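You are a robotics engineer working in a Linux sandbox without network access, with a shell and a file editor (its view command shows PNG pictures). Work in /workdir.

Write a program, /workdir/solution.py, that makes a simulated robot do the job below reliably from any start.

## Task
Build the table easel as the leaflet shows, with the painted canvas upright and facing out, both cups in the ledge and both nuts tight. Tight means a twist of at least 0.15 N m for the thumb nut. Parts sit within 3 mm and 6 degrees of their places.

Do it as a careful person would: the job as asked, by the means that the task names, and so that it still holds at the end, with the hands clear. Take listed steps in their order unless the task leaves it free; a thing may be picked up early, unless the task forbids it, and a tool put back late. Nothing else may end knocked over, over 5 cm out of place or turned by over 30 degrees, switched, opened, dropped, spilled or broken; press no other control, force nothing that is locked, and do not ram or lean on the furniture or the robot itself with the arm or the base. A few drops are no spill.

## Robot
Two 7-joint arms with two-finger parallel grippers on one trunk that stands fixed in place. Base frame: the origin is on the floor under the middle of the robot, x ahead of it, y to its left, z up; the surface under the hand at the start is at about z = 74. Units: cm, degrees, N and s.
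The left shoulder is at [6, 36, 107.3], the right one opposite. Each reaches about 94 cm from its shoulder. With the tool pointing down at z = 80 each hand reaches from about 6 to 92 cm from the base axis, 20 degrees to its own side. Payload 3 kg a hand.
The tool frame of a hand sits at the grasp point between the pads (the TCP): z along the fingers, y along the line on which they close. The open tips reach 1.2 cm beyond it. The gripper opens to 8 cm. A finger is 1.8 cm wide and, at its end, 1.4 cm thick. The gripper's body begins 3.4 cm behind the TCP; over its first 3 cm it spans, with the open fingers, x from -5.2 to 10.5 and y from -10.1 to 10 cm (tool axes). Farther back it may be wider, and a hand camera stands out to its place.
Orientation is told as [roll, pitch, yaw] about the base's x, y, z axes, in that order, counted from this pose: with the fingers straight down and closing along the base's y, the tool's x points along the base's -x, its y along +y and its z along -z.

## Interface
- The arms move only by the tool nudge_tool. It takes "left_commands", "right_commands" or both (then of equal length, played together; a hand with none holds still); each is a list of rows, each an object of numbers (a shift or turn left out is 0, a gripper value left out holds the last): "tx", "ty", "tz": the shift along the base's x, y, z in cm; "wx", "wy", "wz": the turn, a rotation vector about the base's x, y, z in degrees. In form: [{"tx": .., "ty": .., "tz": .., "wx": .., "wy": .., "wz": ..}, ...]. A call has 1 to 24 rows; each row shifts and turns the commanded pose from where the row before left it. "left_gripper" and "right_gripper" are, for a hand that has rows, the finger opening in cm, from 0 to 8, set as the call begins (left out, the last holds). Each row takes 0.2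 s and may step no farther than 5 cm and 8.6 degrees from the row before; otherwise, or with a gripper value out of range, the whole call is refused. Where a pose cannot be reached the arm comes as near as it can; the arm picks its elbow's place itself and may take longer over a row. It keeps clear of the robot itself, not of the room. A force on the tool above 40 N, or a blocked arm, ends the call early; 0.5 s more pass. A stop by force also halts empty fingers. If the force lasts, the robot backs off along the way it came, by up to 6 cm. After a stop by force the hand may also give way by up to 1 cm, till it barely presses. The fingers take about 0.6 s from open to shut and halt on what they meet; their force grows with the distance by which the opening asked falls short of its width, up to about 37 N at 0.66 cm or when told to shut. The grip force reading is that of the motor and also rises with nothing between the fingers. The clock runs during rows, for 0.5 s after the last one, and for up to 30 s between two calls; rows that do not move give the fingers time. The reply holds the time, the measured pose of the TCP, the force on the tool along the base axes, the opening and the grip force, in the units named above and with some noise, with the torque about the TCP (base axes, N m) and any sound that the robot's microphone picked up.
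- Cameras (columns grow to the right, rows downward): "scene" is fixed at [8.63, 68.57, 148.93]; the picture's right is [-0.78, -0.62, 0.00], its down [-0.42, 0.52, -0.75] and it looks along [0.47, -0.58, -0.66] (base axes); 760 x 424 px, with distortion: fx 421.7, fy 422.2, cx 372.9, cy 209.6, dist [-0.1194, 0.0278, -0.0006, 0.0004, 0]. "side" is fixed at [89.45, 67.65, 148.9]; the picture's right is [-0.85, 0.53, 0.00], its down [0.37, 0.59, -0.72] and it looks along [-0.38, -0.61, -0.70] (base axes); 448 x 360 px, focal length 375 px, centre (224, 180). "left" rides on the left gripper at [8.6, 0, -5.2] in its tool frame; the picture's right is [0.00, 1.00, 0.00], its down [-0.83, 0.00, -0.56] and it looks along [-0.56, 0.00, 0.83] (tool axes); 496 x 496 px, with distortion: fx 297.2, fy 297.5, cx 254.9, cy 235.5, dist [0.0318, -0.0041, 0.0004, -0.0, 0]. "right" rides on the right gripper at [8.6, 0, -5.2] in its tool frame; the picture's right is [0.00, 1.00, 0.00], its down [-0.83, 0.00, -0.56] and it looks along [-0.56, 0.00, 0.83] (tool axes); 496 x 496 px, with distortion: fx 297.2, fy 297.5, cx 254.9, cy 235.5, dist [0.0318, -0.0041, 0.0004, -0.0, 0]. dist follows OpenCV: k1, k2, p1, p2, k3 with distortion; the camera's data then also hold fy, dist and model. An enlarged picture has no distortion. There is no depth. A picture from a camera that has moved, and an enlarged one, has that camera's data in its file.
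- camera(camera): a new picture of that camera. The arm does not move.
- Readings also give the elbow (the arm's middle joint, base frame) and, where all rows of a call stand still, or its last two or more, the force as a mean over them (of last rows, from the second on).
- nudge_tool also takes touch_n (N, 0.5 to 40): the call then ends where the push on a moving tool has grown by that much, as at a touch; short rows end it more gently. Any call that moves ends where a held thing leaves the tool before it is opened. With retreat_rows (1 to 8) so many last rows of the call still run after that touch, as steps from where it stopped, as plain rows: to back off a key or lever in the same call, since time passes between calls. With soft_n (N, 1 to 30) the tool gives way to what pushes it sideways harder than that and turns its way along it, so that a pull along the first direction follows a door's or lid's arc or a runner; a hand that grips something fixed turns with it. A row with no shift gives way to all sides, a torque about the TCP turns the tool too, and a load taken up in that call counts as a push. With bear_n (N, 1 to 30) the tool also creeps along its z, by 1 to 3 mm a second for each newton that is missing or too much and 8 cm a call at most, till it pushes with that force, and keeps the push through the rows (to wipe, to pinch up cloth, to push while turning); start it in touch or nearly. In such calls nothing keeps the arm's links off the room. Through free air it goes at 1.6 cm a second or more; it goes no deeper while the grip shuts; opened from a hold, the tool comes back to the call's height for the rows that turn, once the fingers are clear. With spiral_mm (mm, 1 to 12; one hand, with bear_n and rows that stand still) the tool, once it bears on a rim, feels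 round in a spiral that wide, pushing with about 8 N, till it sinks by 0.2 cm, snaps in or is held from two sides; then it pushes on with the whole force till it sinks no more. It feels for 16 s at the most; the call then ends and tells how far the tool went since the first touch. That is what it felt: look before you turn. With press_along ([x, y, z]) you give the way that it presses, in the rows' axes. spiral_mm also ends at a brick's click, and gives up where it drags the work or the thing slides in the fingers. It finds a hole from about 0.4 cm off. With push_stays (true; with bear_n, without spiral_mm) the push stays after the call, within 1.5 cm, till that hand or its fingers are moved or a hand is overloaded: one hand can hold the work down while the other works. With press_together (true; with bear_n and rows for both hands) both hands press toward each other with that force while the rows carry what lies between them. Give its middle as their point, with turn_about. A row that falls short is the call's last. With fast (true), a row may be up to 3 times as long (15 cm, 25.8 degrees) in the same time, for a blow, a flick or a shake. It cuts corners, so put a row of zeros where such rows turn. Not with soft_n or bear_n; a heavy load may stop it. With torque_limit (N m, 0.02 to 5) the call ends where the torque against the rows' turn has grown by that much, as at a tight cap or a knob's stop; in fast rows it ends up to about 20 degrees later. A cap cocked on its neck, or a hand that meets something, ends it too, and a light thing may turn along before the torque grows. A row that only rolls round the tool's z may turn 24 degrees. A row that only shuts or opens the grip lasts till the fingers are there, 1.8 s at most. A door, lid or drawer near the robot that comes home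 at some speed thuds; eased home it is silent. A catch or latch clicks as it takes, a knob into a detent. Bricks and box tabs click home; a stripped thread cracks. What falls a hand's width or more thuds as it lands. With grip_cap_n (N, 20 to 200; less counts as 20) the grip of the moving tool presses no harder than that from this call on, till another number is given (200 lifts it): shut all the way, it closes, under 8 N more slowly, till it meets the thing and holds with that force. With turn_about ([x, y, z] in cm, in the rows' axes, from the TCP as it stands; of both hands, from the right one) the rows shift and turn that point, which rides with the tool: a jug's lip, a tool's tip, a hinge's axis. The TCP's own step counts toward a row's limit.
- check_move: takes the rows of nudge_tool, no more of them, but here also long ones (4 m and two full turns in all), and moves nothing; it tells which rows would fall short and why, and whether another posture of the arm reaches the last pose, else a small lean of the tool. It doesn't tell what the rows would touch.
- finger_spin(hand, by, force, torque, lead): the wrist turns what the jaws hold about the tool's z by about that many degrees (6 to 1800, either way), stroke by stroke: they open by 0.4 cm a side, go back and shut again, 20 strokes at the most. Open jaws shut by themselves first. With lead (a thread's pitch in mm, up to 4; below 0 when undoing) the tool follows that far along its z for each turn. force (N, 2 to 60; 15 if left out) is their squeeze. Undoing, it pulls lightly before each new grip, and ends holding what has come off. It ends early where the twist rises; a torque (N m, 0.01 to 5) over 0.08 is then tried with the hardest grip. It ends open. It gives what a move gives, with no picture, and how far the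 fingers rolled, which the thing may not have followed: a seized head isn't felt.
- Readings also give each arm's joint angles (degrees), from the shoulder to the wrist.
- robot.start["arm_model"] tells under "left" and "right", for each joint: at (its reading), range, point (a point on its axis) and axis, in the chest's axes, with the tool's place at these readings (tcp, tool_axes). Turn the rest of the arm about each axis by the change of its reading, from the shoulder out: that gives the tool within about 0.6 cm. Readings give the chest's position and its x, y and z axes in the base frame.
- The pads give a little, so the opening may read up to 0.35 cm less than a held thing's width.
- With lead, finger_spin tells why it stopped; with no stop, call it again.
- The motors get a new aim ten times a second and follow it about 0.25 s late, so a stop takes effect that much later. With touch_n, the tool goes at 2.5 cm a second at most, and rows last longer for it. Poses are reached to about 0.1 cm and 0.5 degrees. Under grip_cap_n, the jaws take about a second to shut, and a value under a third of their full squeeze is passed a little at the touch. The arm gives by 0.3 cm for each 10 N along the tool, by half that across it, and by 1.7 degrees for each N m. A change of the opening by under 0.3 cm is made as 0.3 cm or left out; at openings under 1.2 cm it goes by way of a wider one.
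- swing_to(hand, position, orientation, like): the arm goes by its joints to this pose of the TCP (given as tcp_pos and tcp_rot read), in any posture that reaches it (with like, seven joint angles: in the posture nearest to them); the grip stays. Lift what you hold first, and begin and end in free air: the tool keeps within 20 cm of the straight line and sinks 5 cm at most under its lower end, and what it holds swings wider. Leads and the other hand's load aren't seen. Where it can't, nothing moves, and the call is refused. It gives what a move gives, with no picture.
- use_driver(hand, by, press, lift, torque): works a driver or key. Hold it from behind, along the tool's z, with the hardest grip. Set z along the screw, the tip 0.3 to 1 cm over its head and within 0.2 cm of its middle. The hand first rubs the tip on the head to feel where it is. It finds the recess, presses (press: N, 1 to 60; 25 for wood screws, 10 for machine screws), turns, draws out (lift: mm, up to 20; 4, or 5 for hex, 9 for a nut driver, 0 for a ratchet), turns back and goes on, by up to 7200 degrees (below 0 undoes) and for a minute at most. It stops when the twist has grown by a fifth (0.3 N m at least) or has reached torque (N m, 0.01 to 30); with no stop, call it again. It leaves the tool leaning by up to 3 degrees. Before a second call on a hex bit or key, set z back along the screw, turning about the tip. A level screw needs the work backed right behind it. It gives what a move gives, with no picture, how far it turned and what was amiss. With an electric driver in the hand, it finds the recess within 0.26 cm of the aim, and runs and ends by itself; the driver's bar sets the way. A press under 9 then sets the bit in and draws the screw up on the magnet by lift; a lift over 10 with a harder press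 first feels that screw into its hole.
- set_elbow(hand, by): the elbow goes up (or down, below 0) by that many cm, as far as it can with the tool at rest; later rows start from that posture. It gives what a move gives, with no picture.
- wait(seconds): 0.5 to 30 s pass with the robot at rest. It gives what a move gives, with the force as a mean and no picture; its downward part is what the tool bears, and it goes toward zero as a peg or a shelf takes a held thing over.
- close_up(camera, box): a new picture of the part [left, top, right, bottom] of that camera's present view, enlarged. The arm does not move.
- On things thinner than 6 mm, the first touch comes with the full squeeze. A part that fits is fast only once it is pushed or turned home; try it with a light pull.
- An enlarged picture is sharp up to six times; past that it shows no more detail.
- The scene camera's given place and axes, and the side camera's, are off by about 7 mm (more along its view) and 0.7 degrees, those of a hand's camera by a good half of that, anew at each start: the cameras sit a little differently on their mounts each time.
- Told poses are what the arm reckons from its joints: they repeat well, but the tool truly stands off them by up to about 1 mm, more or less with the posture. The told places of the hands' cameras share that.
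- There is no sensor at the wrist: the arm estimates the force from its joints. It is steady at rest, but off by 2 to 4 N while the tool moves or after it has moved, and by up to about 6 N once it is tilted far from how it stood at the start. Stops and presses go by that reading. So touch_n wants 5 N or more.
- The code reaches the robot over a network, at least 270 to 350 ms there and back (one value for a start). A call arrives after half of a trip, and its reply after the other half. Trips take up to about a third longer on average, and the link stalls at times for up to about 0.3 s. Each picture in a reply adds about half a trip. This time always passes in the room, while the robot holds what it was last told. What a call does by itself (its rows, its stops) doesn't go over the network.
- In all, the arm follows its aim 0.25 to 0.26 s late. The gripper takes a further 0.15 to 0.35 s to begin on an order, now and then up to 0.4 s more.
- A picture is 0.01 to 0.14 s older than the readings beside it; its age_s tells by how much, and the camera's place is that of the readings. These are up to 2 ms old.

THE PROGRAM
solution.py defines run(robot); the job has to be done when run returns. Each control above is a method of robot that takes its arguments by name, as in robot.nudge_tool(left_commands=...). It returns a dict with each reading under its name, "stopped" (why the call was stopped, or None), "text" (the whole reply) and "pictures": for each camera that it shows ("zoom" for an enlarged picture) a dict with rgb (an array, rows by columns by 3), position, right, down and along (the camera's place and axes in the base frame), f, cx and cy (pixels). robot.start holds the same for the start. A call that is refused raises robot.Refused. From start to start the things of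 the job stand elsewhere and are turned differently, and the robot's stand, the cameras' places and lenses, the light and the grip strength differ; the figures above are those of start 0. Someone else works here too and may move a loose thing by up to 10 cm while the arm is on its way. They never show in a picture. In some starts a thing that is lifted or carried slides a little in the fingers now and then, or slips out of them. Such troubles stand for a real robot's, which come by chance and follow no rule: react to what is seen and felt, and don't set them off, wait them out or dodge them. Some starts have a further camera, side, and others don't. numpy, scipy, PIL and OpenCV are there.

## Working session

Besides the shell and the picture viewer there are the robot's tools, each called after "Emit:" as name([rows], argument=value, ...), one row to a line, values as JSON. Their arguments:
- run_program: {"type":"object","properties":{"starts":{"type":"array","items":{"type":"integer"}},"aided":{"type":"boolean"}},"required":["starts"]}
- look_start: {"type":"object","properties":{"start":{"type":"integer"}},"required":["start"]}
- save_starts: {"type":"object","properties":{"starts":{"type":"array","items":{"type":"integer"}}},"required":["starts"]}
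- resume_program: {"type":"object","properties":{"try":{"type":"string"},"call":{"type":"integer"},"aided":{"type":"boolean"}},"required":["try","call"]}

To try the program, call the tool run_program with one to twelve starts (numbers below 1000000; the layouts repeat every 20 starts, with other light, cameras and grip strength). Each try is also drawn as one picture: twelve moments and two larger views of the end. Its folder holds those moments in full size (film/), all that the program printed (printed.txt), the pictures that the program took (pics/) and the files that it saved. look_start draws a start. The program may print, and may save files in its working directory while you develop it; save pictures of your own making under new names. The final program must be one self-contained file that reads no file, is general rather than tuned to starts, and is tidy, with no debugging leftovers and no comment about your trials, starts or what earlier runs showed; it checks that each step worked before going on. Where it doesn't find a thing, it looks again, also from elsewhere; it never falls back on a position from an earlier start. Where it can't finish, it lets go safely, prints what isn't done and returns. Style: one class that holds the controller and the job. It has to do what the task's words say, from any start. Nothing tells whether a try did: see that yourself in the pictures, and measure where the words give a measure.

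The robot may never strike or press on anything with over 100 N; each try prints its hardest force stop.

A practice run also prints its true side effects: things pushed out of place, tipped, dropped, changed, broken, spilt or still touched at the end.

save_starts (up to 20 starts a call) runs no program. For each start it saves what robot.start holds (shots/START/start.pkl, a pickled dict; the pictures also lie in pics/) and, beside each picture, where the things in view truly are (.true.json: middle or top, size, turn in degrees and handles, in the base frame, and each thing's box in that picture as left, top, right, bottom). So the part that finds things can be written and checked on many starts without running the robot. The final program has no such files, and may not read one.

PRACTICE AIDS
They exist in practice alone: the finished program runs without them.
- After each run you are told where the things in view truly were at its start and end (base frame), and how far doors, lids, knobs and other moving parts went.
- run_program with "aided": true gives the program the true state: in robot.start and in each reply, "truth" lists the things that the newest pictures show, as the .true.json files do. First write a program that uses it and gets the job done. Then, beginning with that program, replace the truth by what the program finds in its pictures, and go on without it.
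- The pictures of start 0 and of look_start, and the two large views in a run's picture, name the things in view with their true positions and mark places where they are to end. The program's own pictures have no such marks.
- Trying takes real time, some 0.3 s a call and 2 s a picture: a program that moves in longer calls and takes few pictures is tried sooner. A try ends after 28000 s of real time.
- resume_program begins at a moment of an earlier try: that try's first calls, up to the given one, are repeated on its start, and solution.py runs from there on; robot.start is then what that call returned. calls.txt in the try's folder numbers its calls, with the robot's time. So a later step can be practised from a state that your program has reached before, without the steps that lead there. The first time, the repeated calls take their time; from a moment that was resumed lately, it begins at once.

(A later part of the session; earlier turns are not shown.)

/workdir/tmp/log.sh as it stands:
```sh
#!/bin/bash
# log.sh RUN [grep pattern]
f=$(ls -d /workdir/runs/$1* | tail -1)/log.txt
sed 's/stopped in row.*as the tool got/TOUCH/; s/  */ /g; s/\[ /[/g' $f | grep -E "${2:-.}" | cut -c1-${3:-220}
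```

Emit:
run_program(starts=[140,142,148,152,154,155,156,157,158,159])

```text
start 140: the program ran to its end; ended at 2210 s after 970 calls; force stops 0; side effects: none; picture: runs/035_start140/film.png
truly, at the start (base frame, cm): easel base middle [56.8, 10.8, 76.2], turned -178.0 degrees; front stretcher middle [49.9, 28.9, 75.8], turned -88.0 degrees; upright middle [40.1, 32.1, 75.8], turned -147.0 degrees; corner brace middle [42.5, -7.4, 75.6], turned -109.0 degrees; corner brace middle [42.8, -15.0, 75.6], turned -109.0 degrees; upright middle [45.1, 32.3, 75.8], turned -147.0 degrees; corner brace middle [43.0, -22.7, 75.6], turned -109.0 degrees; corner brace middle [43.2, -30.4, 75.6], turned -109.0 degrees; canvas ledge middle [58.9, 37.8, 75.8], turned 76.0 degrees; painted canvas middle [65.0, -14.7, 82.4], turned -88.0 degrees; clamp rail middle [56.8, -14.4, 75.8], turned -88.0 degrees; dipper cup middle [59.7, -28.6, 76.6], turned 96.0 degrees; dipper cup middle [73.1, -15.4, 75.5], turned 96.0 degrees; thumb nut middle [50.2, -4.6, 75.5], turned 57.0 degrees; thumb nut middle [48.7, -13.3, 75.5], turned -3.0 degrees; folded white t-shirt middle [48.7, -51.9, 77.1], turned -89.0 degrees
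truly, at the end (base frame, cm): easel base middle [52.0, 9.9, 76.2], turned -88.0 degrees; front stretcher middle [44.4, 9.7, 77.8], turned 92.0 degrees; upright middle [52.2, 4.0, 88.0], turned 89.0 degrees; corner brace middle [55.0, 16.0, 79.0], turned -89.0 degrees; corner brace middle [55.4, 4.1, 79.0], turned -88.0 degrees; upright middle [51.8, 15.9, 88.0], turned 178.0 degrees; corner brace middle [48.7, 15.9, 79.0], turned 92.0 degrees; corner brace middle [49.1, 3.8, 79.0], turned 92.0 degrees; canvas ledge middle [51.0, 9.9, 82.4], turned -88.0 degrees; painted canvas middle [49.9, 9.8, 90.2], turned -88.0 degrees; clamp rail middle [50.8, 9.9, 98.0], turned -87.0 degrees; dipper cup middle [51.3, -1.1, 84.0], turned 51.0 degrees; dipper cup middle [50.7, 20.9, 84.0], turned 39.0 degrees; thumb nut middle [51.8, 15.9, 99.5], turned 39.0 degrees; thumb nut middle [52.2, 4.0, 99.5], turned 94.0 degrees; folded white t-shirt middle [48.7, -51.9, 77.1], turned -89.0 degrees
[280] Trouble: the left hand was stopped (stopped in row 4 (left hand): the held thing left the tool).
[779] Trouble: the left hand did not arrive (stopped in row 19 (left hand): the held thing left the tool).
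[840] Trouble: the right hand has no clear route.
[887] Trouble: the right hand has no clear route.
[970] FINISHED

start 142: the program ran to its end; ended at 1749 s after 758 calls; force stops 0; side effects: none; picture: runs/035_start142/film.png
truly, at the start (base frame, cm): easel base middle [64.9, 17.0, 76.2], turned -90.0 degrees; front stretcher middle [60.6, 39.0, 75.8], turned -90.0 degrees; upright middle [50.9, 42.5, 75.8], turned -144.0 degrees; corner brace middle [52.2, 3.0, 75.6], turned -110.0 degrees; corner brace middle [52.2, -4.7, 75.6], turned -110.0 degrees; upright middle [55.9, 42.5, 75.8], turned -144.0 degrees; corner brace middle [52.2, -12.4, 75.6], turned -110.0 degrees; corner brace middle [52.2, -20.1, 75.6], turned -110.0 degrees; canvas ledge middle [71.3, 44.6, 75.8], turned 113.0 degrees; painted canvas middle [74.4, -5.0, 82.4], turned -90.0 degrees; clamp rail middle [66.2, -4.5, 75.8], turned -90.0 degrees; dipper cup middle [48.1, 21.6, 76.6], turned 78.0 degrees; dipper cup middle [69.0, -18.5, 76.6], turned 59.0 degrees; thumb nut middle [59.1, 3.5, 75.5], turned 90.0 degrees; thumb nut middle [59.1, -2.5, 75.5], turned 90.0 degrees; long grey parts board middle [62.9, 17.0, 75.0], turned -90.0 degrees
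truly, at the end (base frame, cm): easel base middle [58.4, 19.9, 76.2], turned -91.0 degrees; front stretcher middle [50.7, 20.0, 77.8], turned 89.0 degrees; upright middle [58.4, 25.9, 88.0], turned -94.0 degrees; corner brace middle [61.7, 25.9, 79.0], turned -91.0 degrees; corner brace middle [61.5, 13.8, 79.0], turned -90.0 degrees; upright middle [58.3, 13.9, 88.0], turned -94.0 degrees; corner brace middle [55.2, 14.0, 79.0], turned 89.0 degrees; corner brace middle [55.3, 25.9, 79.0], turned 89.0 degrees; canvas ledge middle [57.4, 19.9, 82.4], turned -91.0 degrees; painted canvas middle [56.2, 19.9, 90.2], turned -90.0 degrees; clamp rail middle [57.1, 19.9, 98.0], turned -90.0 degrees; dipper cup middle [57.5, 30.9, 84.0], turned 13.0 degrees; dipper cup middle [57.3, 9.0, 84.0], turned -4.0 degrees; thumb nut middle [58.4, 25.8, 99.6], turned -76.0 degrees; thumb nut middle [58.3, 14.0, 99.5], turned -57.0 degrees; folded white t-shirt middle [58.7, -42.0, 77.1], turned -89.0 degrees
[758] FINISHED

start 148: the program ran to its end; ended at 1447 s after 760 calls; force stops 2, the hardest at 40 N; side effects: easel brace2 is still touched; picture: runs/035_start148/film.png
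truly, at the start (base frame, cm): easel base middle [60.0, 12.3, 76.2], turned -93.0 degrees; front stretcher middle [56.6, 34.5, 75.8], turned -93.0 degrees; upright middle [47.1, 38.4, 75.8], turned -137.0 degrees; corner brace middle [46.6, -1.1, 75.6], turned -112.0 degrees; corner brace middle [46.3, -8.8, 75.6], turned -112.0 degrees; upright middle [52.1, 38.2, 75.8], turned -137.0 degrees; corner brace middle [45.9, -16.5, 75.6], turned -112.0 degrees; corner brace middle [45.6, -24.2, 75.6], turned -112.0 degrees; canvas ledge middle [65.6, 37.6, 75.8], turned -93.0 degrees; painted canvas middle [68.5, -10.1, 82.4], turned -93.0 degrees; clamp rail middle [60.3, -9.2, 75.8], turned -93.0 degrees; dipper cup middle [44.8, 16.6, 76.6], turned -34.0 degrees; dipper cup middle [56.8, -22.1, 76.6], turned 167.0 degrees; thumb nut middle [54.2, 0.8, 75.5], turned -48.0 degrees; thumb nut middle [54.2, -8.7, 75.5], turned -100.0 degrees; folded white t-shirt middle [53.7, -47.0, 77.1], turned -89.0 degrees
truly, at the end (base frame, cm): easel base middle [54.0, 16.4, 76.2], turned -90.0 degrees; front stretcher middle [46.3, 16.5, 77.8], turned 90.0 degrees; upright middle [54.0, 22.4, 88.0], turned 180.0 degrees; corner brace middle [58.3, 10.4, 79.7], turned -87.0 degrees; corner brace middle [50.8, 10.5, 79.0], turned 89.0 degrees; upright middle [54.0, 10.4, 88.0], turned -90.0 degrees; corner brace middle [69.8, 10.6, 78.5], turned 179.0 degrees; corner brace middle [50.9, 22.5, 79.0], turned 90.0 degrees; canvas ledge middle [65.6, 37.6, 75.8], turned -93.0 degrees; painted canvas middle [68.5, -10.1, 82.4], turned -93.0 degrees; clamp rail middle [60.3, -9.2, 75.8], turned -93.0 degrees; dipper cup middle [52.7, -15.4, 76.4], turned -67.0 degrees; dipper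 cup middle [56.9, -22.1, 76.6], turned 167.0 degrees; thumb nut middle [53.3, -3.4, 75.5], turned -49.0 degrees; thumb nut middle [54.3, -8.6, 75.5], turned -100.0 degrees; long grey parts board middle [58.0, 12.4, 75.0], turned -93.0 degrees
[84] Trouble: the right hand was stopped (stopped in row 5 (right hand): the held thing left the tool).
[300] Trouble: the stretcher did not go in.
[592] Trouble: the right hand has no clear route.
[678] Trouble: the left hand did not arrive (stopped in row 22 (left hand): the held thing left the tool).
[738] Trouble: the brace is not where it was expected.
[745] Trouble: the brace is not where it was expected.
[750] Trouble: the brace is not where it was expected.
[755] Trouble: the brace is not where it was expected.
[760] Trouble: the brace is not where it was expected.
[760] eback (most recent call last):
  File "solution.py", line 1940, in run
    assert b.persist(b.do_step, kind, seat); b.checkpoint(str(i + 1))
           ~~~~~~~~~^^^^^^^^^^^^^^^^^^^^^^^
AssertionError

start 152: the program ran to its end; ended at 1981 s after 811 calls; force stops 0; side effects: none; picture: runs/035_start152/film.png
truly, at the start (base frame, cm): easel base middle [44.4, 17.8, 76.2], turned -88.0 degrees; front stretcher middle [46.2, 40.0, 75.8], turned -90.0 degrees; upright middle [36.5, 43.5, 75.8], turned -130.0 degrees; corner brace middle [37.8, 4.0, 75.6], turned -109.0 degrees; corner brace middle [37.8, -3.7, 75.6], turned -109.0 degrees; upright middle [41.5, 43.5, 75.8], turned -130.0 degrees; corner brace middle [37.8, -11.4, 75.6], turned -109.0 degrees; corner brace middle [37.8, -19.1, 75.6], turned -109.0 degrees; canvas ledge middle [64.9, 34.2, 75.6], turned -77.0 degrees; painted canvas middle [60.0, -4.0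, 82.4], turned -90.0 degrees; clamp rail middle [51.8, -3.5, 75.8], turned -90.0 degrees; dipper cup middle [65.2, 2.0, 76.1], turned 24.0 degrees; dipper cup middle [49.9, -15.9, 76.6], turned -152.0 degrees; thumb nut middle [43.5, 5.2, 75.5], turned 121.0 degrees; thumb nut middle [44.7, -1.5, 75.5], turned 90.0 degrees; long grey parts board middle [48.5, 18.0, 75.0], turned -90.0 degrees
truly, at the end (base frame, cm): easel base middle [52.3, 20.9, 76.2], turned -90.0 degrees; front stretcher middle [44.6, 21.0, 77.8], turned -90.0 degrees; upright middle [52.3, 15.0, 88.0], turned 177.0 degrees; corner brace middle [55.5, 14.9, 79.0], turned -90.0 degrees; corner brace middle [55.5, 27.0, 79.0], turned -90.0 degrees; upright middle [52.3, 26.9, 88.0], turned 176.0 degrees; corner brace middle [49.1, 26.9, 79.0], turned 91.0 degrees; corner brace middle [49.1, 14.9, 79.0], turned 90.0 degrees; canvas ledge middle [51.3, 20.9, 82.4], turned -90.0 degrees; painted canvas middle [50.1, 20.9, 90.2], turned -90.0 degrees; clamp rail middle [51.1, 21.0, 98.0], turned -90.0 degrees; dipper cup middle [51.3, 9.9, 84.0], turned 113.0 degrees; dipper cup middle [51.3, 31.9, 84.0], turned -112.0 degrees; thumb nut middle [52.3, 15.0, 99.5], turned 5.0 degrees; thumb nut middle [52.3, 26.9, 99.5], turned -104.0 degrees; folded white t-shirt middle [43.7, -42.0, 77.1], turned -89.0 degrees
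[123] Trouble: the stretcher is not where it was expected.
[745] Trouble: the left hand was stopped (stopped in row 5 (left hand): the held thing left the tool).
[811] FINISHED

start 154: the program ran to its end; ended at 1822 s after 757 calls; force stops 0; side effects: none; picture: runs/035_start154/film.png
truly, at the start (base frame, cm): easel base middle [45.9, 12.1, 76.2], turned -92.0 degrees; front stretcher middle [42.3, 34.2, 75.8], turned -92.0 degrees; upright middle [32.8, 38.1, 75.8], turned -169.0 degrees; corner brace middle [32.7, -1.4, 75.6], turned -115.0 degrees; corner brace middle [32.4, -9.1, 75.6], turned -115.0 degrees; upright middle [37.8, 37.9, 75.8], turned -169.0 degrees; corner brace middle [32.1, -16.8, 75.6], turned -115.0 degrees; corner brace middle [31.9, -24.5, 75.6], turned -115.0 degrees; canvas ledge middle [59.7, 41.2, 75.8], turned 115.0 degrees; painted canvas middle [54.6, -10.2, 82.4], turned -92.0 degrees; clamp rail middle [46.5, -9.4, 75.8], turned -92.0 degrees; dipper cup middle [55.8, -21.3, 76.6], turned 133.0 degrees; dipper cup middle [45.8, -22.5, 76.6], turned -55.0 degrees; thumb nut middle [45.8, 1.6, 75.5], turned -4.0 degrees; thumb nut middle [39.4, -7.2, 75.5], turned 88.0 degrees; yellow t-shirt middle [65.7, -45.4, 76.8], its own corners (two of the hem, then the upper outer ends) [[72.0, -47.2, 74.2], [69.1, -38.5, 74.2], [66.1, -35.8, 74.1], [70.1, -53.6, 74.1]], the middle of its top edge [55.7, -43.3, 74.2], 20% lying open
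truly, at the end (base frame, cm): easel base middle [48.6, 14.9, 76.2], turned -92.0 degrees; front stretcher middle [41.0, 15.2, 77.8], turned -92.0 degrees; upright middle [48.8, 20.9, 88.0], turned -5.0 degrees; corner brace middle [52.0, 20.8, 79.0], turned -92.0 degrees; corner brace middle [51.7, 8.8, 79.0], turned -91.0 degrees; upright middle [48.4, 8.9, 88.0], turned 175.0 degrees; corner brace middle [45.6, 21.0, 79.0], turned 89.0 degrees; corner brace middle [45.3, 9.0, 79.0], turned 88.0 degrees; canvas ledge middle [47.6, 14.9, 82.4], turned -92.0 degrees; painted canvas middle [46.5, 15.0, 90.2], turned -91.0 degrees; clamp rail middle [47.3, 15.0, 98.0], turned -92.0 degrees; dipper cup middle [47.2, 4.0, 84.0], turned 60.0 degrees; dipper cup middle [48.0, 25.9, 84.0], turned -93.0 degrees; thumb nut middle [48.4, 9.0, 99.5], turned 1.0 degrees; thumb nut middle [48.7, 20.9, 99.5], turned 93.0 degrees; yellow t-shirt middle [65.7, -45.4, 76.8], its own corners (two of the hem, then the upper outer ends) [[72.0, -47.2, 74.2], [69.1, -38.5, 74.2], [66.1, -35.8, 74.1], [70.1, -53.6, 74.1]], the middle of its top edge [55.7, -43.3, 74.2], 20% lying open
[757] FINISHED

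start 155: the program ran to its end; ended at 1985 s after 864 calls; force stops 0; side effects: none; picture: runs/035_start155/film.png
truly, at the start (base frame, cm): easel base middle [68.5, 6.7, 76.1], turned -172.0 degrees; front stretcher middle [54.9, 28.5, 75.8], turned -89.0 degrees; upright middle [45.1, 31.8, 75.8], turned -166.0 degrees; corner brace middle [47.2, -7.7, 75.6], turned -112.0 degrees; corner brace middle [47.4, -15.4, 75.6], turned -112.0 degrees; upright middle [50.1, 31.9, 75.8], turned -166.0 degrees; corner brace middle [47.5, -23.1, 75.6], turned -112.0 degrees; corner brace middle [47.7, -30.8, 75.6], turned -112.0 degrees; canvas ledge middle [65.6, 32.7, 75.8], turned -77.0 degrees; painted canvas middle [69.6, -15.2, 82.4], turned -89.0 degrees; clamp rail middle [61.4, -14.9, 75.8], turned -89.0 degrees; dipper cup middle [62.8, -33.8, 76.6], turned 10.0 degrees; dipper cup middle [53.5, -38.9, 75.5], turned -3.0 degrees; thumb nut middle [49.0, 3.2, 75.5], turned 158.0 degrees; thumb nut middle [54.3, -13.0, 75.5], turned 91.0 degrees; folded white t-shirt middle [53.7, -51.9, 77.1], turned -89.0 degrees
truly, at the end (base frame, cm): easel base middle [53.0, 9.4, 76.2], turned -89.0 degrees; front stretcher middle [45.3, 9.2, 77.8], turned 91.0 degrees; upright middle [53.1, 3.4, 88.0], turned 88.0 degrees; corner brace middle [56.0, 15.4, 79.0], turned -89.0 degrees; corner brace middle [56.2, 3.4, 79.0], turned -89.0 degrees; upright middle [52.8, 15.3, 88.0], turned 177.0 degrees; corner brace middle [49.7, 15.3, 79.0], turned 91.0 degrees; corner brace middle [49.9, 3.3, 79.0], turned 91.0 degrees; canvas ledge middle [51.9, 9.3, 82.4], turned -89.0 degrees; painted canvas middle [50.8, 9.2, 90.2], turned -89.0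 degrees; clamp rail middle [51.7, 9.4, 98.0], turned -89.0 degrees; dipper cup middle [52.2, -1.6, 84.0], turned -50.0 degrees; dipper cup middle [51.8, 20.4, 84.0], turned 17.0 degrees; thumb nut middle [52.8, 15.3, 99.5], turned 135.0 degrees; thumb nut middle [53.1, 3.4, 99.5], turned -51.0 degrees; folded white t-shirt middle [53.7, -51.9, 77.1], turned -89.0 degrees
[168] Trouble: the right hand did not arrive (stopped in row 8 (right hand): the held thing left the tool).
[231] Trouble: the upright is not where it was expected.
[775] Trouble: the left hand did not arrive (stopped in row 5 (left hand): the held thing left the tool).
[864] FINISHED

start 156: the program ran to its end; ended at 2261 s after 988 calls; force stops 0; side effects: none; picture: runs/035_start156/film.png
truly, at the start (base frame, cm): easel base middle [53.4, 19.4, 76.2], turned -88.0 degrees; front stretcher middle [48.2, 41.2, 75.8], turned -88.0 degrees; upright middle [38.4, 44.3, 75.8], turned -157.0 degrees; corner brace middle [41.2, 4.9, 75.6], turned -108.0 degrees; corner brace middle [41.5, -2.8, 75.6], turned -108.0 degrees; upright middle [43.4, 44.5, 75.8], turned -157.0 degrees; corner brace middle [41.8, -10.5, 75.6], turned -108.0 degrees; corner brace middle [42.1, -18.2, 75.6], turned -108.0 degrees; canvas ledge middle [66.7, 46.3, 75.7], turned 110.0 degrees; painted canvas middle [63.8, -2.2, 82.4], turned -88.0 degrees; clamp rail middle [55.6, -2.1, 75.8], turned -88.0 degrees; dipper cup middle [39.9, 20.5, 76.6], turned -135.0 degrees; dipper cup middle [56.4, -16.4, 76.6], turned 41.0 degrees; thumb nut middle [48.1, 5.6, 75.5], turned 92.0 degrees; thumb nut middle [48.8, 1.2, 75.5], turned 65.0 degrees; long grey parts board middle [51.4, 19.3, 75.0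], turned -88.0 degrees
truly, at the end (base frame, cm): easel base middle [52.0, 21.6, 76.2], turned -88.0 degrees; front stretcher middle [44.3, 21.3, 77.8], turned -87.0 degrees; upright middle [52.3, 15.7, 88.0], turned -90.0 degrees; corner brace middle [55.4, 15.7, 79.0], turned -88.0 degrees; corner brace middle [55.0, 27.8, 79.0], turned -88.0 degrees; upright middle [51.8, 27.6, 88.0], turned -91.0 degrees; corner brace middle [48.6, 27.5, 79.0], turned 92.0 degrees; corner brace middle [49.1, 15.5, 79.0], turned 92.0 degrees; canvas ledge middle [51.0, 21.6, 82.4], turned -88.0 degrees; painted canvas middle [49.9, 21.5, 90.2], turned -87.0 degrees; clamp rail middle [50.9, 21.7, 98.0], turned -87.0 degrees; dipper cup middle [50.5, 32.5, 84.0], turned -51.0 degrees; dipper cup middle [51.5, 10.6, 84.0], turned -63.0 degrees; thumb nut middle [52.3, 15.7, 99.5], turned 155.0 degrees; thumb nut middle [51.8, 27.6, 99.5], turned -15.0 degrees; folded white t-shirt middle [48.7, -42.0, 77.1], turned -89.0 degrees
[104] Trouble: the left hand was stopped (stopped in row 4 (left hand): the held thing left the tool).
[235] Trouble: the left hand did not arrive (stopped in row 3 (left hand): the held thing left the tool).
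[274] Trouble: the left hand did not arrive (stopped in row 3 (left hand): the held thing left the tool).
[310] Trouble: the left hand was stopped (stopped in row 5 (left hand): the held thing left the tool).
[406] Trouble: the left hand was stopped (stopped in row 4 (left hand): the held thing left the tool).
[552] Trouble: the right hand did not arrive (stopped in row 8 (right hand): the held thing left the tool).
[988] FINISHED

start 157: the program ran to its end; ended at 1756 s after 715 calls; force stops 0; side effects: none; picture: runs/035_start157/film.png
truly, at the start (base frame, cm): easel base middle [49.2, 12.4, 76.2], turned -92.0 degrees; front stretcher middle [45.8, 34.6, 75.8], turned -92.0 degrees; upright middle [36.2, 38.4, 75.8], turned -168.0 degrees; corner brace middle [35.9, -1.1, 75.6], turned -113.0 degrees; corner brace middle [35.6, -8.8, 75.6], turned -113.0 degrees; upright middle [41.2, 38.3, 75.8], turned -168.0 degrees; corner brace middle [35.3, -16.5, 75.6], turned -113.0 degrees; corner brace middle [35.0, -24.2, 75.6], turned -113.0 degrees; canvas ledge middle [64.2, 38.3, 75.7], turned -117.0 degrees; painted canvas middle [57.9, -9.9, 82.4], turned -92.0 degrees; clamp rail middle [49.7, -9.1, 75.8], turned -92.0 degrees; dipper cup middle [46.4, -28.0, 76.6], turned -27.0 degrees; dipper cup middle [42.3, -15.6, 76.6], turned 67.0 degrees; thumb nut middle [41.8, -2.1, 75.5], turned -33.0 degrees; thumb nut middle [42.7, -6.9, 75.5], turned 88.0 degrees; long grey parts board middle [47.2, 12.5, 75.0], turned -92.0 degrees
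truly, at the end (base frame, cm): easel base middle [51.8, 15.2, 76.2], turned -92.0 degrees; front stretcher middle [44.1, 15.5, 77.8], turned 88.0 degrees; upright middle [51.5, 9.2, 88.0], turned -96.0 degrees; corner brace middle [54.7, 9.1, 79.0], turned -92.0 degrees; corner brace middle [48.8, 21.4, 79.0], turned 88.0 degrees; upright middle [51.9, 21.2, 88.0], turned -96.0 degrees; corner brace middle [55.1, 21.1, 79.0], turned -92.0 degrees; corner brace middle [48.4, 9.4, 79.0], turned 88.0 degrees; canvas ledge middle [50.7, 15.3, 82.4], turned -92.0 degrees; painted canvas middle [49.6, 15.2, 90.2], turned -92.0 degrees; clamp rail middle [50.4, 15.3, 98.0], turned -92.0 degrees; dipper cup middle [51.1, 26.2, 84.0], turned -97.0 degrees; dipper cup middle [50.3, 4.3, 84.0], turned 39.0 degrees; thumb nut middle [51.9, 21.1, 99.5], turned 99.0 degrees; thumb nut middle [51.5, 9.3, 99.5], turned -25.0 degrees; folded white t-shirt middle [43.7, -47.0, 77.1], turned -89.0 degrees
[715] FINISHED

start 158: the program ran to its end; ended at 1826 s after 725 calls; force stops 0; side effects: none; picture: runs/035_start158/film.png
truly, at the start (base frame, cm): easel base middle [58.3, 23.5, 76.1], turned -79.0 degrees; front stretcher middle [46.1, 45.5, 75.8], turned -92.0 degrees; upright middle [36.6, 49.4, 75.8], turned -172.0 degrees; corner brace middle [36.2, 9.9, 75.6], turned -115.0 degrees; corner brace middle [35.9, 2.2, 75.6], turned -115.0 degrees; upright middle [41.6, 49.2, 75.8], turned -172.0 degrees; corner brace middle [35.6, -5.5, 75.6], turned -115.0 degrees; corner brace middle [35.3, -13.2, 75.6], turned -115.0 degrees; canvas ledge middle [55.1, 48.6, 75.8], turned -92.0 degrees; painted canvas middle [58.2, 1.0, 82.4], turned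 -92.0 degrees; clamp rail middle [49.8, 2.2, 75.8], turned 98.0 degrees; dipper cup middle [43.8, -16.5, 76.6], turned -53.0 degrees; dipper cup middle [53.9, -13.5, 76.6], turned -81.0 degrees; thumb nut middle [43.2, 10.1, 75.5], turned 88.0 degrees; thumb nut middle [43.0, 4.1, 75.5], turned 88.0 degrees; long grey parts board middle [47.6, 23.4, 75.0], turned -92.0 degrees
truly, at the end (base frame, cm): easel base middle [52.4, 26.2, 76.2], turned -93.0 degrees; front stretcher middle [44.7, 26.6, 77.8], turned 87.0 degrees; upright middle [52.7, 32.2, 88.0], turned 173.0 degrees; corner brace middle [55.3, 20.1, 79.0], turned -93.0 degrees; corner brace middle [55.8, 32.0, 79.0], turned -93.0 degrees; upright middle [52.1, 20.3, 88.0], turned -95.0 degrees; corner brace middle [49.5, 32.4, 79.0], turned 87.0 degrees; corner brace middle [48.9, 20.4, 79.0], turned 87.0 degrees; canvas ledge middle [51.4, 26.3, 82.4], turned -93.0 degrees; painted canvas middle [50.2, 26.3, 90.2], turned -93.0 degrees; clamp rail middle [51.2, 26.4, 98.0], turned -92.0 degrees; dipper cup middle [52.0, 37.2, 84.0], turned 6.0 degrees; dipper cup middle [50.8, 15.3, 84.0], turned 176.0 degrees; thumb nut middle [52.7, 32.2, 99.5], turned 121.0 degrees; thumb nut middle [52.1, 20.3, 99.5], turned -33.0 degrees; yellow petal middle [61.2, -77.0, 74.8], turned 8.0 degrees
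[725] FINISHED

start 159: the program ran to its end; ended at 2214 s after 964 calls; force stops 0; side effects: none; picture: runs/035_start159/film.png
truly, at the start (base frame, cm): easel base middle [46.2, 22.0, 76.2], turned -90.0 degrees; front stretcher middle [41.9, 44.0, 75.8], turned -90.0 degrees; upright middle [32.2, 47.5, 75.8], turned -165.0 degrees; corner brace middle [33.4, 8.0, 75.6], turned -111.0 degrees; corner brace middle [33.4, 0.3, 75.6], turned -111.0 degrees; upright middle [37.2, 47.5, 75.8], turned -165.0 degrees; corner brace middle [33.4, -7.4, 75.6], turned -111.0 degrees; corner brace middle [33.4, -15.1, 75.6], turned -111.0 degrees; canvas ledge middle [60.4, 44.9, 75.7], turned -178.0 degrees; painted canvas middle [55.7, 0.0, 82.4], turned -90.0 degrees; clamp rail middle [47.5, 0.5, 75.8], turned -90.0 degrees; dipper cup middle [27.3, 15.9, 75.7], turned -2.0 degrees; dipper cup middle [46.1, -12.1, 76.6], turned 54.0 degrees; thumb nut middle [40.4, 8.5, 75.5], turned 90.0 degrees; thumb nut middle [40.4, 2.5, 75.5], turned 90.0 degrees; yellow t-shirt middle [65.7, -35.4, 76.8], its own corners (two of the hem, then the upper outer ends) [[72.0, -37.2, 74.2], [69.1, -28.5, 74.2], [66.1, -25.8, 74.1], [70.1, -43.6, 74.1]], the middle of its top edge [55.7, -33.3, 74.2], 20% lying open
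truly, at the end (base frame, cm): easel base middle [48.6, 25.2, 76.2], turned -90.0 degrees; front stretcher middle [40.9, 25.3, 77.8], turned -90.0 degrees; upright middle [48.5, 31.2, 88.0], turned -4.0 degrees; corner brace middle [51.7, 19.1, 79.0], turned -90.0 degrees; corner brace middle [51.8, 31.1, 79.0], turned -90.0 degrees; upright middle [48.4, 19.2, 88.0], turned 177.0 degrees; corner brace middle [45.5, 31.2, 79.0], turned 89.0 degrees; corner brace middle [45.4, 19.2, 79.0], turned 90.0 degrees; canvas ledge middle [47.5, 25.2, 82.4], turned -90.0 degrees; painted canvas middle [46.4, 25.3, 90.2], turned -90.0 degrees; clamp rail middle [47.1, 25.3, 98.0], turned -90.0 degrees; dipper cup middle [47.6, 36.2, 84.0], turned 127.0 degrees; dipper cup middle [47.4, 14.2, 84.0], turned -37.0 degrees; thumb nut middle [48.3, 19.2, 99.6], turned -66.0 degrees; thumb nut middle [48.4, 31.2, 99.6], turned -53.0 degrees; yellow petal middle [56.2, -77.0, 74.8], turned 8.0 degrees
[89] Trouble: the right hand did not arrive (stopped in row 4 (right hand): the held thing left the tool).
[253] Trouble: the right hand has no clear route.
[301] Trouble: the right hand did not arrive (out of reach).
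[508] Trouble: the brace is not where it was expected.
[812] Trouble: the left hand was stopped (stopped in row 4 (left hand): the held thing left the tool).
[964] FINISHED
```

```bash
cd /workdir; bash tmp/log.sh 035_start148 . 200 | grep -v "fit board" | cut -c1-190
```

```text
[72] board [57.8 12.3 74.4]; leaflet [87.9 5.1 87.2]; canvas [68.4 -10.2 82.3]; base [59.9 12.3 76.2]; ledge [65.5 37.6 75.8]; rail [60.2 -9.3 75.8]; upright [47.1 38.5 75.7]; upright [52.1 
[72] == -1 cpu 56
[74] take cup right at [44.8 16.6 77.4] z [0.01 -0. -1. ] x [0.4 -0.92 0.01]
[84] nudge_tool right {} -> stopped in row 5 (right hand): the held thing left the tool; the commanded pose is now the measured one F [-1.1, -0.9, -2.0] at [44.78 16.52 81.4 ] op 0.0
Trouble: the right hand was stopped (stopped in row 5 (right hand): the held thing left the tool; the commanded pose is now the measured one).
[84] free_hands
[162] take nut right at [54. 0.8 76.2] z [0. 0. -1.] x [0.5 -0.86 -0. ]
[165] fit nut@None v165 sup [0.27] n=36 d [0.04 -0.07 0.22] [0.9 1.1 -2.6] sd [0.01 0.02 0.03]
[177] nudge_tool right {'touch_n': 5} -> TOUCH F [0.1, -0.4, -1.1] at [53.24 -3.5 76.48] op 2.38
[179] take base right at [59.9 12.3 76.4] z [0. -0. -1.] x [-0.04 -1. -0. ]
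[194] nudge_tool right {'touch_n': 5} -> TOUCH F [0.6, -0.7, -3.7] at [53.53 15.54 76.49] op 3.2
[203] == 0 cpu 92
[204] take stretcher left at [56.3 38.3 76.5] z [-0.02 -0.42 -0.91] x [-0.04 -0.91 0.42]
[218] take stretcher right at [55.9 -4.8 96.7] z [-0.24 0.7 -0.67] x [-0.66 0.39 0.64]
[246] nudge_tool right {'touch_n': 8} -> TOUCH F [-0.7, -0.5, -0.7] at [45.84 15.81 79.48] op 1.7
[249] nudge_tool right {'touch_n': 8} -> TOUCH F [-1.3, -1.0, -0.5] at [45.84 15.85 79.42] op 1.7
[250] nudge_tool right {'bear_n': 15, 'press_along': [0, 0, -1]} -> stopped in row 3 (right hand): the force on the tool passed its limit at 40 N (the readings are from after the stop); the 
[252] nudge_tool right {'touch_n': 8} -> TOUCH F [-0.3, -0.3, 1.1] at [45.88 15.97 79.34] op 1.7
[253] nudge_tool right {'bear_n': 15, 'press_along': [0, 0, -1]} -> stopped in row 3 (right hand): the force on the tool passed its limit at 40 N (the readings are from after the stop); the 
[268] nudge_tool right {'touch_n': 8} -> TOUCH F [-0.6, -1.0, -0.2] at [45.96 16.21 79.38] op 1.7
[271] nudge_tool right {'touch_n': 8} -> TOUCH F [0.3, -2.8, 1.1] at [46.04 16.35 79.03] op 1.73
[274] nudge_tool right {'touch_n': 8} -> TOUCH F [-1.2, -2.4, 0.5] at [46.11 16.58 79.03] op 1.73
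[290] nudge_tool right {'touch_n': 8} -> TOUCH F [-1.0, 0.0, 0.9] at [46.09 16.37 79.05] op 1.73
[292] fit stretcher@right v292 sup [0.49] n=25 d [0.41 -0.01 0.13] [-0.4 -0.5 -0.1] sd [0.01 0.01 0.04]
[293] nudge_tool right {'touch_n': 8} -> TOUCH F [-0.7, 0.0, -0.2] at [46.12 16.59 79.09] op 1.73
[296] fit stretcher@right v296 sup [0.47] n=24 d [0.4 -0.01 0.14] [-0.2 -0.5 -0.1] sd [0.01 0.01 0.03]
[297] nudge_tool right {'touch_n': 8} -> TOUCH F [-0.4, 0.3, 0.4] at [46.26 16.72 79.05] op 1.73
[299] fit stretcher@right v299 sup [0.46] n=24 d [0.35 0. 0.12] [-0. -1.7 -0.2] sd [0.01 0.01 0.03]
Trouble: the stretcher did not go in.
[300] free_hands
[306] nudge_tool right {'touch_n': 5} -> TOUCH F [-0.1, -2.2, -0.5] at [69.92 9.87 77.16] op 1.73
[333] fit upright@None v322 sup [0.58 0.72 0.5 ] n=208 d [0.02 -0.03 -0.02] [0.4 0.3 -0. ] sd [0.02 0.02 0.03]
[344] take cup right at [48. 18.2 77.4] z [0.01 0. -1. ] x [0.39 -0.92 -0. ]
[348] fit cup@None v348 sup [0.28] n=21 d [-0.04 0.09 -0.14] [0. 0.1 -2.3] sd [0.01 0.02 0.03]
[355] fit cup@right v355 sup [0.43] n=20 d [0.02 -0.01 -0.02] [-0.2 0. -0. ] sd [0.02 0.01 0.01]
[360] nudge_tool right {'touch_n': 5} -> TOUCH F [-0.9, -0.3, -1.3] at [52.71 -15.4 77.33] op 3.37
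[362] take stretcher right at [69.8 9.8 77.1] z [0. 0. -1.] x [-0.02 -1. -0. ]
[385] nudge_tool right {'touch_n': 8} -> TOUCH F [-1.6, -0.2, 0.8] at [46.16 16.46 78.8 ] op 1.73
[390] inspect stretcher [0.02 0.01 0.07] [-0.2 -0.5 0.1]
[390] == 1 cpu 120
[394] take upright left at [52.2 40.8 76.5] z [0.02 0.5 -0.87] x [0.04 0.87 0.5 ]
[417] nudge_tool left {'touch_n': 8} -> TOUCH F [-0.5, 2.4, -1.5] at [53.74 11.33 85.67] op 1.73
[422] inspect upright [0.06 0.03 -0.02] [0. 0.3 0.2]
[422] == 2 cpu 125
[423] take upright left at [47.2 41. 76.5] z [0.02 0.5 -0.87] x [0.04 0.87 0.5 ]
[447] nudge_tool left {'touch_n': 8} -> TOUCH F [1.0, 2.7, 0.8] at [54.7 22.49 85.59] op 1.73
[452] inspect upright [0.02 -0.04 0.02] [0.2 0. -0.6]
[452] == 3 cpu 130
[453] take brace left at [46.2 -8. 76.3] z [-0.01 -0.21 -0.98] x [0.05 0.98 -0.21]
[467] take brace right at [55.9 5.1 109. ] z [-0.3 0.76 -0.57] x [0.93 0.11 -0.34]
[471] fit brace@left v471 sup [0.28] n=11 d [-0.01 -0.11 -0.07] [0. -0.1 0.3] sd [0.11 0.03 0.14]
[496] nudge_tool right {'touch_n': 8} -> TOUCH F [-1.1, -1.0, 0.6] at [50.5 10.38 80.37] op 1.36
[504] inspect brace [-0.02 0.9 0.39] [2.2 -0.1 -0.2] [-0.03 0.12 -0.08] [0.9 -0.1 -0. ]
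[504] == 4 cpu 140
[507] take brace left at [45.5 -23.4 76.4] z [-0.01 -0.21 -0.98] x [0.04 0.98 -0.21]
[511] fit brace@None v511 sup [0.49] n=46 d [0.06 0.08 -0.01] [2.8 0.5 -0.5] sd [0. 0.02 0.01]
[521] take brace right at [55.8 5. 109. ] z [-0.3 0.76 -0.57] x [0.93 0.12 -0.34]
[550] nudge_tool right {'touch_n': 8} -> TOUCH F [-0.1, -0.8, 1.0] at [50.68 22.44 81.23] op 1.36
[555] inspect brace [-0.04 0.17 -0.04] [-0.2 -0.1 0.1]
[555] == 5 cpu 150
[555] take brace right at [46.5 -0.3 76.3] z [-0. -0.05 -1. ] x [0.05 1. -0.05]
[560] fit brace@None v560 sup [0.35] n=33 d [0.02 0.08 0.05] [0.3 0.1 0.5] sd [0.02 0.03 0.04]
[568] cannot follow right to [56. -5. 108.] top 108 right hand would fall short: row 4, 5, 6, 7, 8, 9, 10, 11, 12, 13, 14, 15 (row 4: joint 2, 7 at its end (1 is at the shoulder); short by 1
[569] cannot follow right to [56. -5. 108.] top 108 right hand would fall short: row 5, 6, 7, 8, 9, 10, 11, 12, 13, 14, 15, 16 (row 5: joint 2, 7 at its end (1 is at the shoulder); short by 
[570] cannot follow right to [56. -5. 108.] top 108 right hand would fall short: row 5, 6, 7, 8, 9, 10, 11, 12, 13, 14, 15, 16 (row 5: joint 2, 7 at its end (1 is at the shoulder); short by 
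[571] cannot follow right to [56. -5. 108.] top 108 right hand would fall short: row 6, 7, 8, 9, 10, 11, 12, 13, 14, 15, 16, 17 (row 6: joint 2, 7 at its end (1 is at the shoulder); short by
[572] cannot follow right to [56. -5. 108.] top 108 right hand would fall short: row 6, 7, 8, 9, 10, 11, 12, 13, 14, 15, 16, 17 (row 6: joint 2, 7 at its end (1 is at the shoulder); short by
[573] cannot follow right to [56. -5. 108.] top 108 right hand would fall short: row 7, 8, 9, 10, 11, 12, 13, 14, 15, 16, 17, 18 (row 7: joint 2, 7 at its end (1 is at the shoulder); short b
[574] cannot follow right to [56. -5. 108.] top 108 right hand would fall short: row 8, 9, 10, 11, 12, 13, 14, 15, 16, 17, 18, 19 (row 8: joint 2, 7 at its end (1 is at the shoulder); short 
[575] cannot follow right to [56. -5. 108.] top 108 right hand would fall short: row 9, 10, 11, 12, 13, 14, 15, 16, 17, 18, 19, 20 (row 9: joint 2, 7 at its end (1 is at the shoulder); short
[576] cannot follow right to [56. -5. 108.] top 112 right hand would fall short: row 9, 10, 11, 12, 13, 14, 15, 16, 17, 18, 19, 20, 21 (row 9: joint 2, 7 at its end (1 is at the shoulder); s
[577] cannot follow right to [56. -5. 108.] top 116 right hand would fall short: row 10, 11, 12, 13, 14, 15, 16, 17, 18, 19, 20, 21, 22 (row 10: joint 2, 7 at its end (1 is at the shoulder);
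[578] cannot follow right to [56. -5. 108.] top 120 right hand would fall short: row 10, 11, 12, 13, 14, 15, 16, 17, 18, 19, 20, 21, 22, 23 (row 10: joint 2, 7 at its end (1 is at the should
[579] cannot follow right to [56. -5. 108.] top 124 right hand would fall short: row 8, 9, 10, 11, 12, 13, 14, 15, 16, 17 (row 8: joint 7 at its end (1 is at the shoulder); short by 0.6 cm a
[580] cannot follow right to [56. -5. 108.] top 128 right hand would fall short: row 8, 9, 10, 11, 12, 13, 14, 15, 16, 17 (row 8: joint 7 at its end (1 is at the shoulder); short by 1.2 cm a
[581] cannot follow right to [56. -5. 108.] top 132 right hand would fall short: row 8, 9, 10, 11, 12, 13, 14, 15, 16, 17, 18 (row 8: joint 7 at its end (1 is at the shoulder); short by 0.6 
[582] cannot follow right to [56. -5. 108.] top 108 right hand would fall short: row 4, 5, 6, 7, 8, 9, 10, 11, 12, 13, 14, 15 (row 4: joint 2, 7 at its end (1 is at the shoulder); short by 1
[583] cannot follow right to [56. -5. 108.] top 108 right hand would fall short: row 5, 6, 7, 8, 9, 10, 11, 12, 13, 14, 15, 16 (row 5: joint 2, 7 at its end (1 is at the shoulder); short by 
[584] cannot follow right to [56. -5. 108.] top 108 right hand would fall short: row 5, 6, 7, 8, 9, 10, 11, 12, 13, 14, 15, 16 (row 5: joint 2, 7 at its end (1 is at the shoulder); short by 
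[585] cannot follow right to [56. -5. 108.] top 108 right hand would fall short: row 6, 7, 8, 9, 10, 11, 12, 13, 14, 15, 16, 17 (row 6: joint 2, 7 at its end (1 is at the shoulder); short by
[586] cannot follow right to [56. -5. 108.] top 108 right hand would fall short: row 6, 7, 8, 9, 10, 11, 12, 13, 14, 15, 16, 17 (row 6: joint 2, 7 at its end (1 is at the shoulder); short by
[587] cannot follow right to [56. -5. 108.] top 108 right hand would fall short: row 7, 8, 9, 10, 11, 12, 13, 14, 15, 16, 17, 18 (row 7: joint 2, 7 at its end (1 is at the shoulder); short b
[588] cannot follow right to [56. -5. 108.] top 108 right hand would fall short: row 8, 9, 10, 11, 12, 13, 14, 15, 16, 17, 18, 19 (row 8: joint 2, 7 at its end (1 is at the shoulder); short 
[589] cannot follow right to [56. -5. 108.] top 108 right hand would fall short: row 9, 10, 11, 12, 13, 14, 15, 16, 17, 18, 19, 20 (row 9: joint 2, 7 at its end (1 is at the shoulder); short
[590] cannot follow right to [56. -5. 108.] top 112 right hand would fall short: row 9, 10, 11, 12, 13, 14, 15, 16, 17, 18, 19, 20, 21 (row 9: joint 2, 7 at its end (1 is at the shoulder); s
[591] cannot follow right to [56. -5. 108.] top 116 right hand would fall short: row 10, 11, 12, 13, 14, 15, 16, 17, 18, 19, 20, 21, 22 (row 10: joint 2, 7 at its end (1 is at the shoulder);
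[592] cannot follow right to [56. -5. 108.] top 120 right hand would fall short: row 10, 11, 12, 13, 14, 15, 16, 17, 18, 19, 20, 21, 22, 23 (row 10: joint 2, 7 at its end (1 is at the should
Trouble: the right hand has no clear route.
[592] free_hands
[598] nudge_tool right {'touch_n': 5} -> TOUCH F [-0.3, -2.2, 0.4] at [46.98 -6.35 76.53] op 4.25
[601] cannot follow right to [58. -58. 112.] top 112 right hand would fall short: row 5, 6, 7, 8, 9, 10, 11, 12, 13, 14, 15, 16, 17, 18, 19 (row 5: joint 7 at its end (1 is at the shoulder);
[602] cannot follow right to [58. -58. 112.] top 112 right hand would fall short: row 7, 8, 9, 10, 11, 12, 13, 14, 15, 16, 17, 18, 19, 20 (row 7: joint 2, 7 at its end (1 is at the shoulder)
[603] cannot follow right to [58. -58. 112.] top 112 right hand would fall short: row 8, 9, 10, 11, 12, 13, 14, 15, 16, 17, 18, 19, 20, 21 (row 8: joint 2, 7 at its end (1 is at the shoulder
[604] cannot follow right to [58. -58. 112.] top 112 right hand would fall short: row 9, 10, 11, 12, 13, 14, 15, 16, 17, 18, 19, 20, 21 (row 9: joint 2, 7 at its end (1 is at the shoulder); 
[605] cannot follow right to [58. -58. 112.] top 112 right hand would fall short: row 10, 11, 12, 13, 14, 15, 16, 17, 18, 19, 20, 21, 22 (row 10: joint 2, 7 at its end (1 is at the shoulder)
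[606] cannot follow right to [58. -58. 112.] top 112 right hand would fall short: row 6, 7, 8, 9, 10, 11, 12 (row 6: joint 2, 7 at its end (1 is at the shoulder); short by 2.7 cm and 4.0 deg
[607] cannot follow right to [58. -58. 112.] top 112 right hand would fall short: row 7, 8, 9, 10, 11, 12, 13 (row 7: joint 2, 7 at its end (1 is at the shoulder); short by 2.2 cm and 3.0 de
[608] cannot follow right to [58. -58. 112.] top 113 right hand would fall short: row 8, 9, 10, 11, 12, 13, 14 (row 8: joint 2, 7 at its end (1 is at the shoulder); short by 5.0 cm and 7.0 d
[609] cannot follow right to [58. -58. 112.] top 117 right hand would fall short: row 8, 9, 10, 11, 12, 13, 14, 15 (row 8: joint 2, 7 at its end (1 is at the shoulder); short by 1.2 cm and 2
[610] cannot follow right to [58. -58. 112.] top 121 right hand would fall short: row 9, 10, 11, 12, 13, 14, 15, 16 (row 9: joint 2, 7 at its end (1 is at the shoulder); short by 3.7 cm and 
[611] cannot follow right to [58. -58. 112.] top 125 right hand would fall short: row 10, 11, 12, 13, 14, 15, 16, 17 (row 10: joint 2, 7 at its end (1 is at the shoulder); short by 6.4 cm an
[612] cannot follow right to [58. -58. 112.] top 129 right hand would fall short: row 10, 11, 12, 13, 14, 15, 16, 17, 18, 19 (row 10: joint 7 at its end (1 is at the shoulder); short by 0.8 
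[613] cannot follow right to [58. -58. 112.] top 133 right hand would fall short: row 11, 12, 13, 14, 15, 16, 17, 18, 19, 20 (row 11: joint 7 at its end (1 is at the shoulder); short by 5.2 
[614] cannot follow right to [58. -58. 112.] top 112 right hand would fall short: row 5, 6, 7, 8, 9, 10, 11, 12, 13, 14, 15, 16, 17, 18, 19 (row 5: joint 7 at its end (1 is at the shoulder);
[615] cannot follow right to [58. -58. 112.] top 112 right hand would fall short: row 7, 8, 9, 10, 11, 12, 13, 14, 15, 16, 17, 18, 19, 20 (row 7: joint 2, 7 at its end (1 is at the shoulder)
[616] cannot follow right to [58. -58. 112.] top 112 right hand would fall short: row 8, 9, 10, 11, 12, 13, 14, 15, 16, 17, 18, 19, 20, 21 (row 8: joint 2, 7 at its end (1 is at the shoulder
[617] cannot follow right to [58. -58. 112.] top 112 right hand would fall short: row 9, 10, 11, 12, 13, 14, 15, 16, 17, 18, 19, 20, 21 (row 9: joint 2, 7 at its end (1 is at the shoulder); 
[618] cannot follow right to [58. -58. 112.] top 112 right hand would fall short: row 10, 11, 12, 13, 14, 15, 16, 17, 18, 19, 20, 21, 22 (row 10: joint 2, 7 at its end (1 is at the shoulder)
[619] cannot follow right to [58. -58. 112.] top 112 right hand would fall short: row 6, 7, 8, 9, 10, 11, 12 (row 6: joint 2, 7 at its end (1 is at the shoulder); short by 2.7 cm and 4.0 deg
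[620] cannot follow right to [58. -58. 112.] top 112 right hand would fall short: row 7, 8, 9, 10, 11, 12, 13 (row 7: joint 2, 7 at its end (1 is at the shoulder); short by 2.2 cm and 3.0 de
[621] cannot follow right to [58. -58. 112.] top 113 right hand would fall short: row 8, 9, 10, 11, 12, 13, 14 (row 8: joint 2, 7 at its end (1 is at the shoulder); short by 5.0 cm and 7.0 d
[622] cannot follow right to [58. -58. 112.] top 117 right hand would fall short: row 8, 9, 10, 11, 12, 13, 14, 15 (row 8: joint 2, 7 at its end (1 is at the shoulder); short by 1.2 cm and 2
[623] cannot follow right to [58. -58. 112.] top 121 right hand would fall short: row 9, 10, 11, 12, 13, 14, 15, 16 (row 9: joint 2, 7 at its end (1 is at the shoulder); short by 3.7 cm and 
[624] cannot follow right to [58. -58. 112.] top 125 right hand would fall short: row 10, 11, 12, 13, 14, 15, 16, 17 (row 10: joint 2, 7 at its end (1 is at the shoulder); short by 6.4 cm an
[625] cannot follow right to [58. -58. 112.] top 129 right hand would fall short: row 10, 11, 12, 13, 14, 15, 16, 17, 18, 19 (row 10: joint 7 at its end (1 is at the shoulder); short by 0.8 
[647] fit cup@None v647 sup [0.44 0.58 0.59] n=166 d [-0.01 -0.06 0.03] [-0.3 0.7 -0.1] sd [0.01 0.02 0.04]
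[647] take brace right at [47. -6.3 76.4] z [-0.01 -0.21 -0.98] x [0.05 0.98 -0.21]
[661] take brace left at [56.8 -2.8 108. ] z [-0.23 -0.8 -0.56] x [-0.85 -0.12 0.52]
[678] nudge_tool left {} -> stopped in row 22 (left hand): the held thing left the tool; the commanded pose is now the measured one F [1.1, 1.6, 0.6] at [60.72 10.51 86.87] op 0.0
Trouble: the left hand did not arrive (stopped in row 22 (left hand): the held thing left the tool; the commanded pose is now the measured one).
[678] free_hands
[703] fit cup@None v700 sup [0.46 0.57 0.8 ] n=233 d [0.14 -0.11 -0.07] [-0.2 -0.3 -0.4] sd [0.02 0.01 0.04]
[703] fit cup@None v692 sup [0.38 0.68 0.56] n=189 d [-0.03 0.07 0.05] [0. -0.1 -0.4] sd [0.01 0.03 0.04]
[703] take brace right at [45.8 -15.7 76.4] z [-0.01 -0.21 -0.98] x [0.05 0.98 -0.21]
[713] fit brace@right v713 sup [0.23] n=20 d [0.15 0.01 -0. ] [0.3 2.1 -0.4] sd [0.03 0.01 0.02]
[717] take brace left at [56.7 -2.9 108.4] z [-0.25 -0.77 -0.59] x [-0.86 -0.1 0.5 ]
[738] fit brace@left v738 sup [0.17] n=7 d [0.2 0.02 -0.13] [-0.1 1.8 0.2] sd [0.04 0.01 0.04]
[738] fit brace@left v738 sup [0.23] n=10 d [0.07 0.01 -0.33] [-0.2 1.5 0.4] sd [0.03 0.01 0.02]
[738] fit brace@left v738 sup [0.39] n=20 d [0.37 0.15 -0.67] [-5.8 5.6 -0.8] sd [0.03 0.01 0.04]
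Trouble: the brace is not where it was expected.
[738] free_hands
[745] fit brace@left v745 sup [0.12] n=5 d [0.06 0.02 -0.1 ] [0. 0.9 -0.1] sd [0.08 0.01 0.04]
[745] fit brace@left v745 sup [0.08] n=3 d [0.11 0.03 -0.13] [-0. 1.5 0. ] sd [0.09 0.01 0.04]
[745] fit brace@left v745 sup [0.24] n=12 d [0.41 -0. -0.5 ] [-0. 7.1 0.1] sd [0.04 0.03 0.03]
Trouble: the brace is not where it was expected.
[745] free_hands
[750] fit brace@left v750 sup [0.1] n=4 d [-0.01 -0. 0. ] [-0. -0.1 0.1] sd [0.1 0.01 0.05]
[750] fit brace@left v750 sup [0.14] n=6 d [0.15 0.02 -0.14] [-0.1 0.7 0.2] sd [0.07 0.01 0.03]
[750] fit brace@left v750 sup [0.29] n=14 d [0.15 -0.01 -0.59] [-0. 4.4 0.3] sd [0.04 0.01 0.02]
Trouble: the brace is not where it was expected.
[750] free_hands
[755] fit brace@left v755 sup [0.13] n=5 d [0.05 0.01 -0.05] [0.1 0.4 -0.2] sd [0.09 0.01 0.04]
[755] fit brace@left v755 sup [0.14] n=6 d [0.17 0.03 -0.15] [-0.1 1. 0.2] sd [0.08 0.01 0.04]
[755] fit brace@left v755 sup [0.25] n=12 d [0.23 0. -0.59] [-0.2 1.3 0.1] sd [0.04 0.03 0.02]
Trouble: the brace is not where it was expected.
[755] free_hands
[760] fit brace@left v760 sup [0.12] n=5 d [-0.04 -0.01 0.05] [-0. -0.4 0.1] sd [0.1 0.01 0.05]
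[760] fit brace@left v760 sup [0.12] n=5 d [0.06 0.04 -0.1 ] [-0.1 0.8 0.2] sd [0.08 0.01 0.04]
[760] fit brace@left v760 sup [0.21] n=10 d [0.22 0. -0.59] [-0.1 1.3 -0. ] sd [0.04 0.03 0.02]
Trouble: the brace is not where it was expected.
eback (most recent call last):
 File "solution.py", line 1940, in run
 assert b.persist(b.do_step, kind, seat); b.checkpoint(str(i + 1))
 ~~~~~~~~~^^^^^^^^^^^^^^^^^^^^^^^
AssertionError
```

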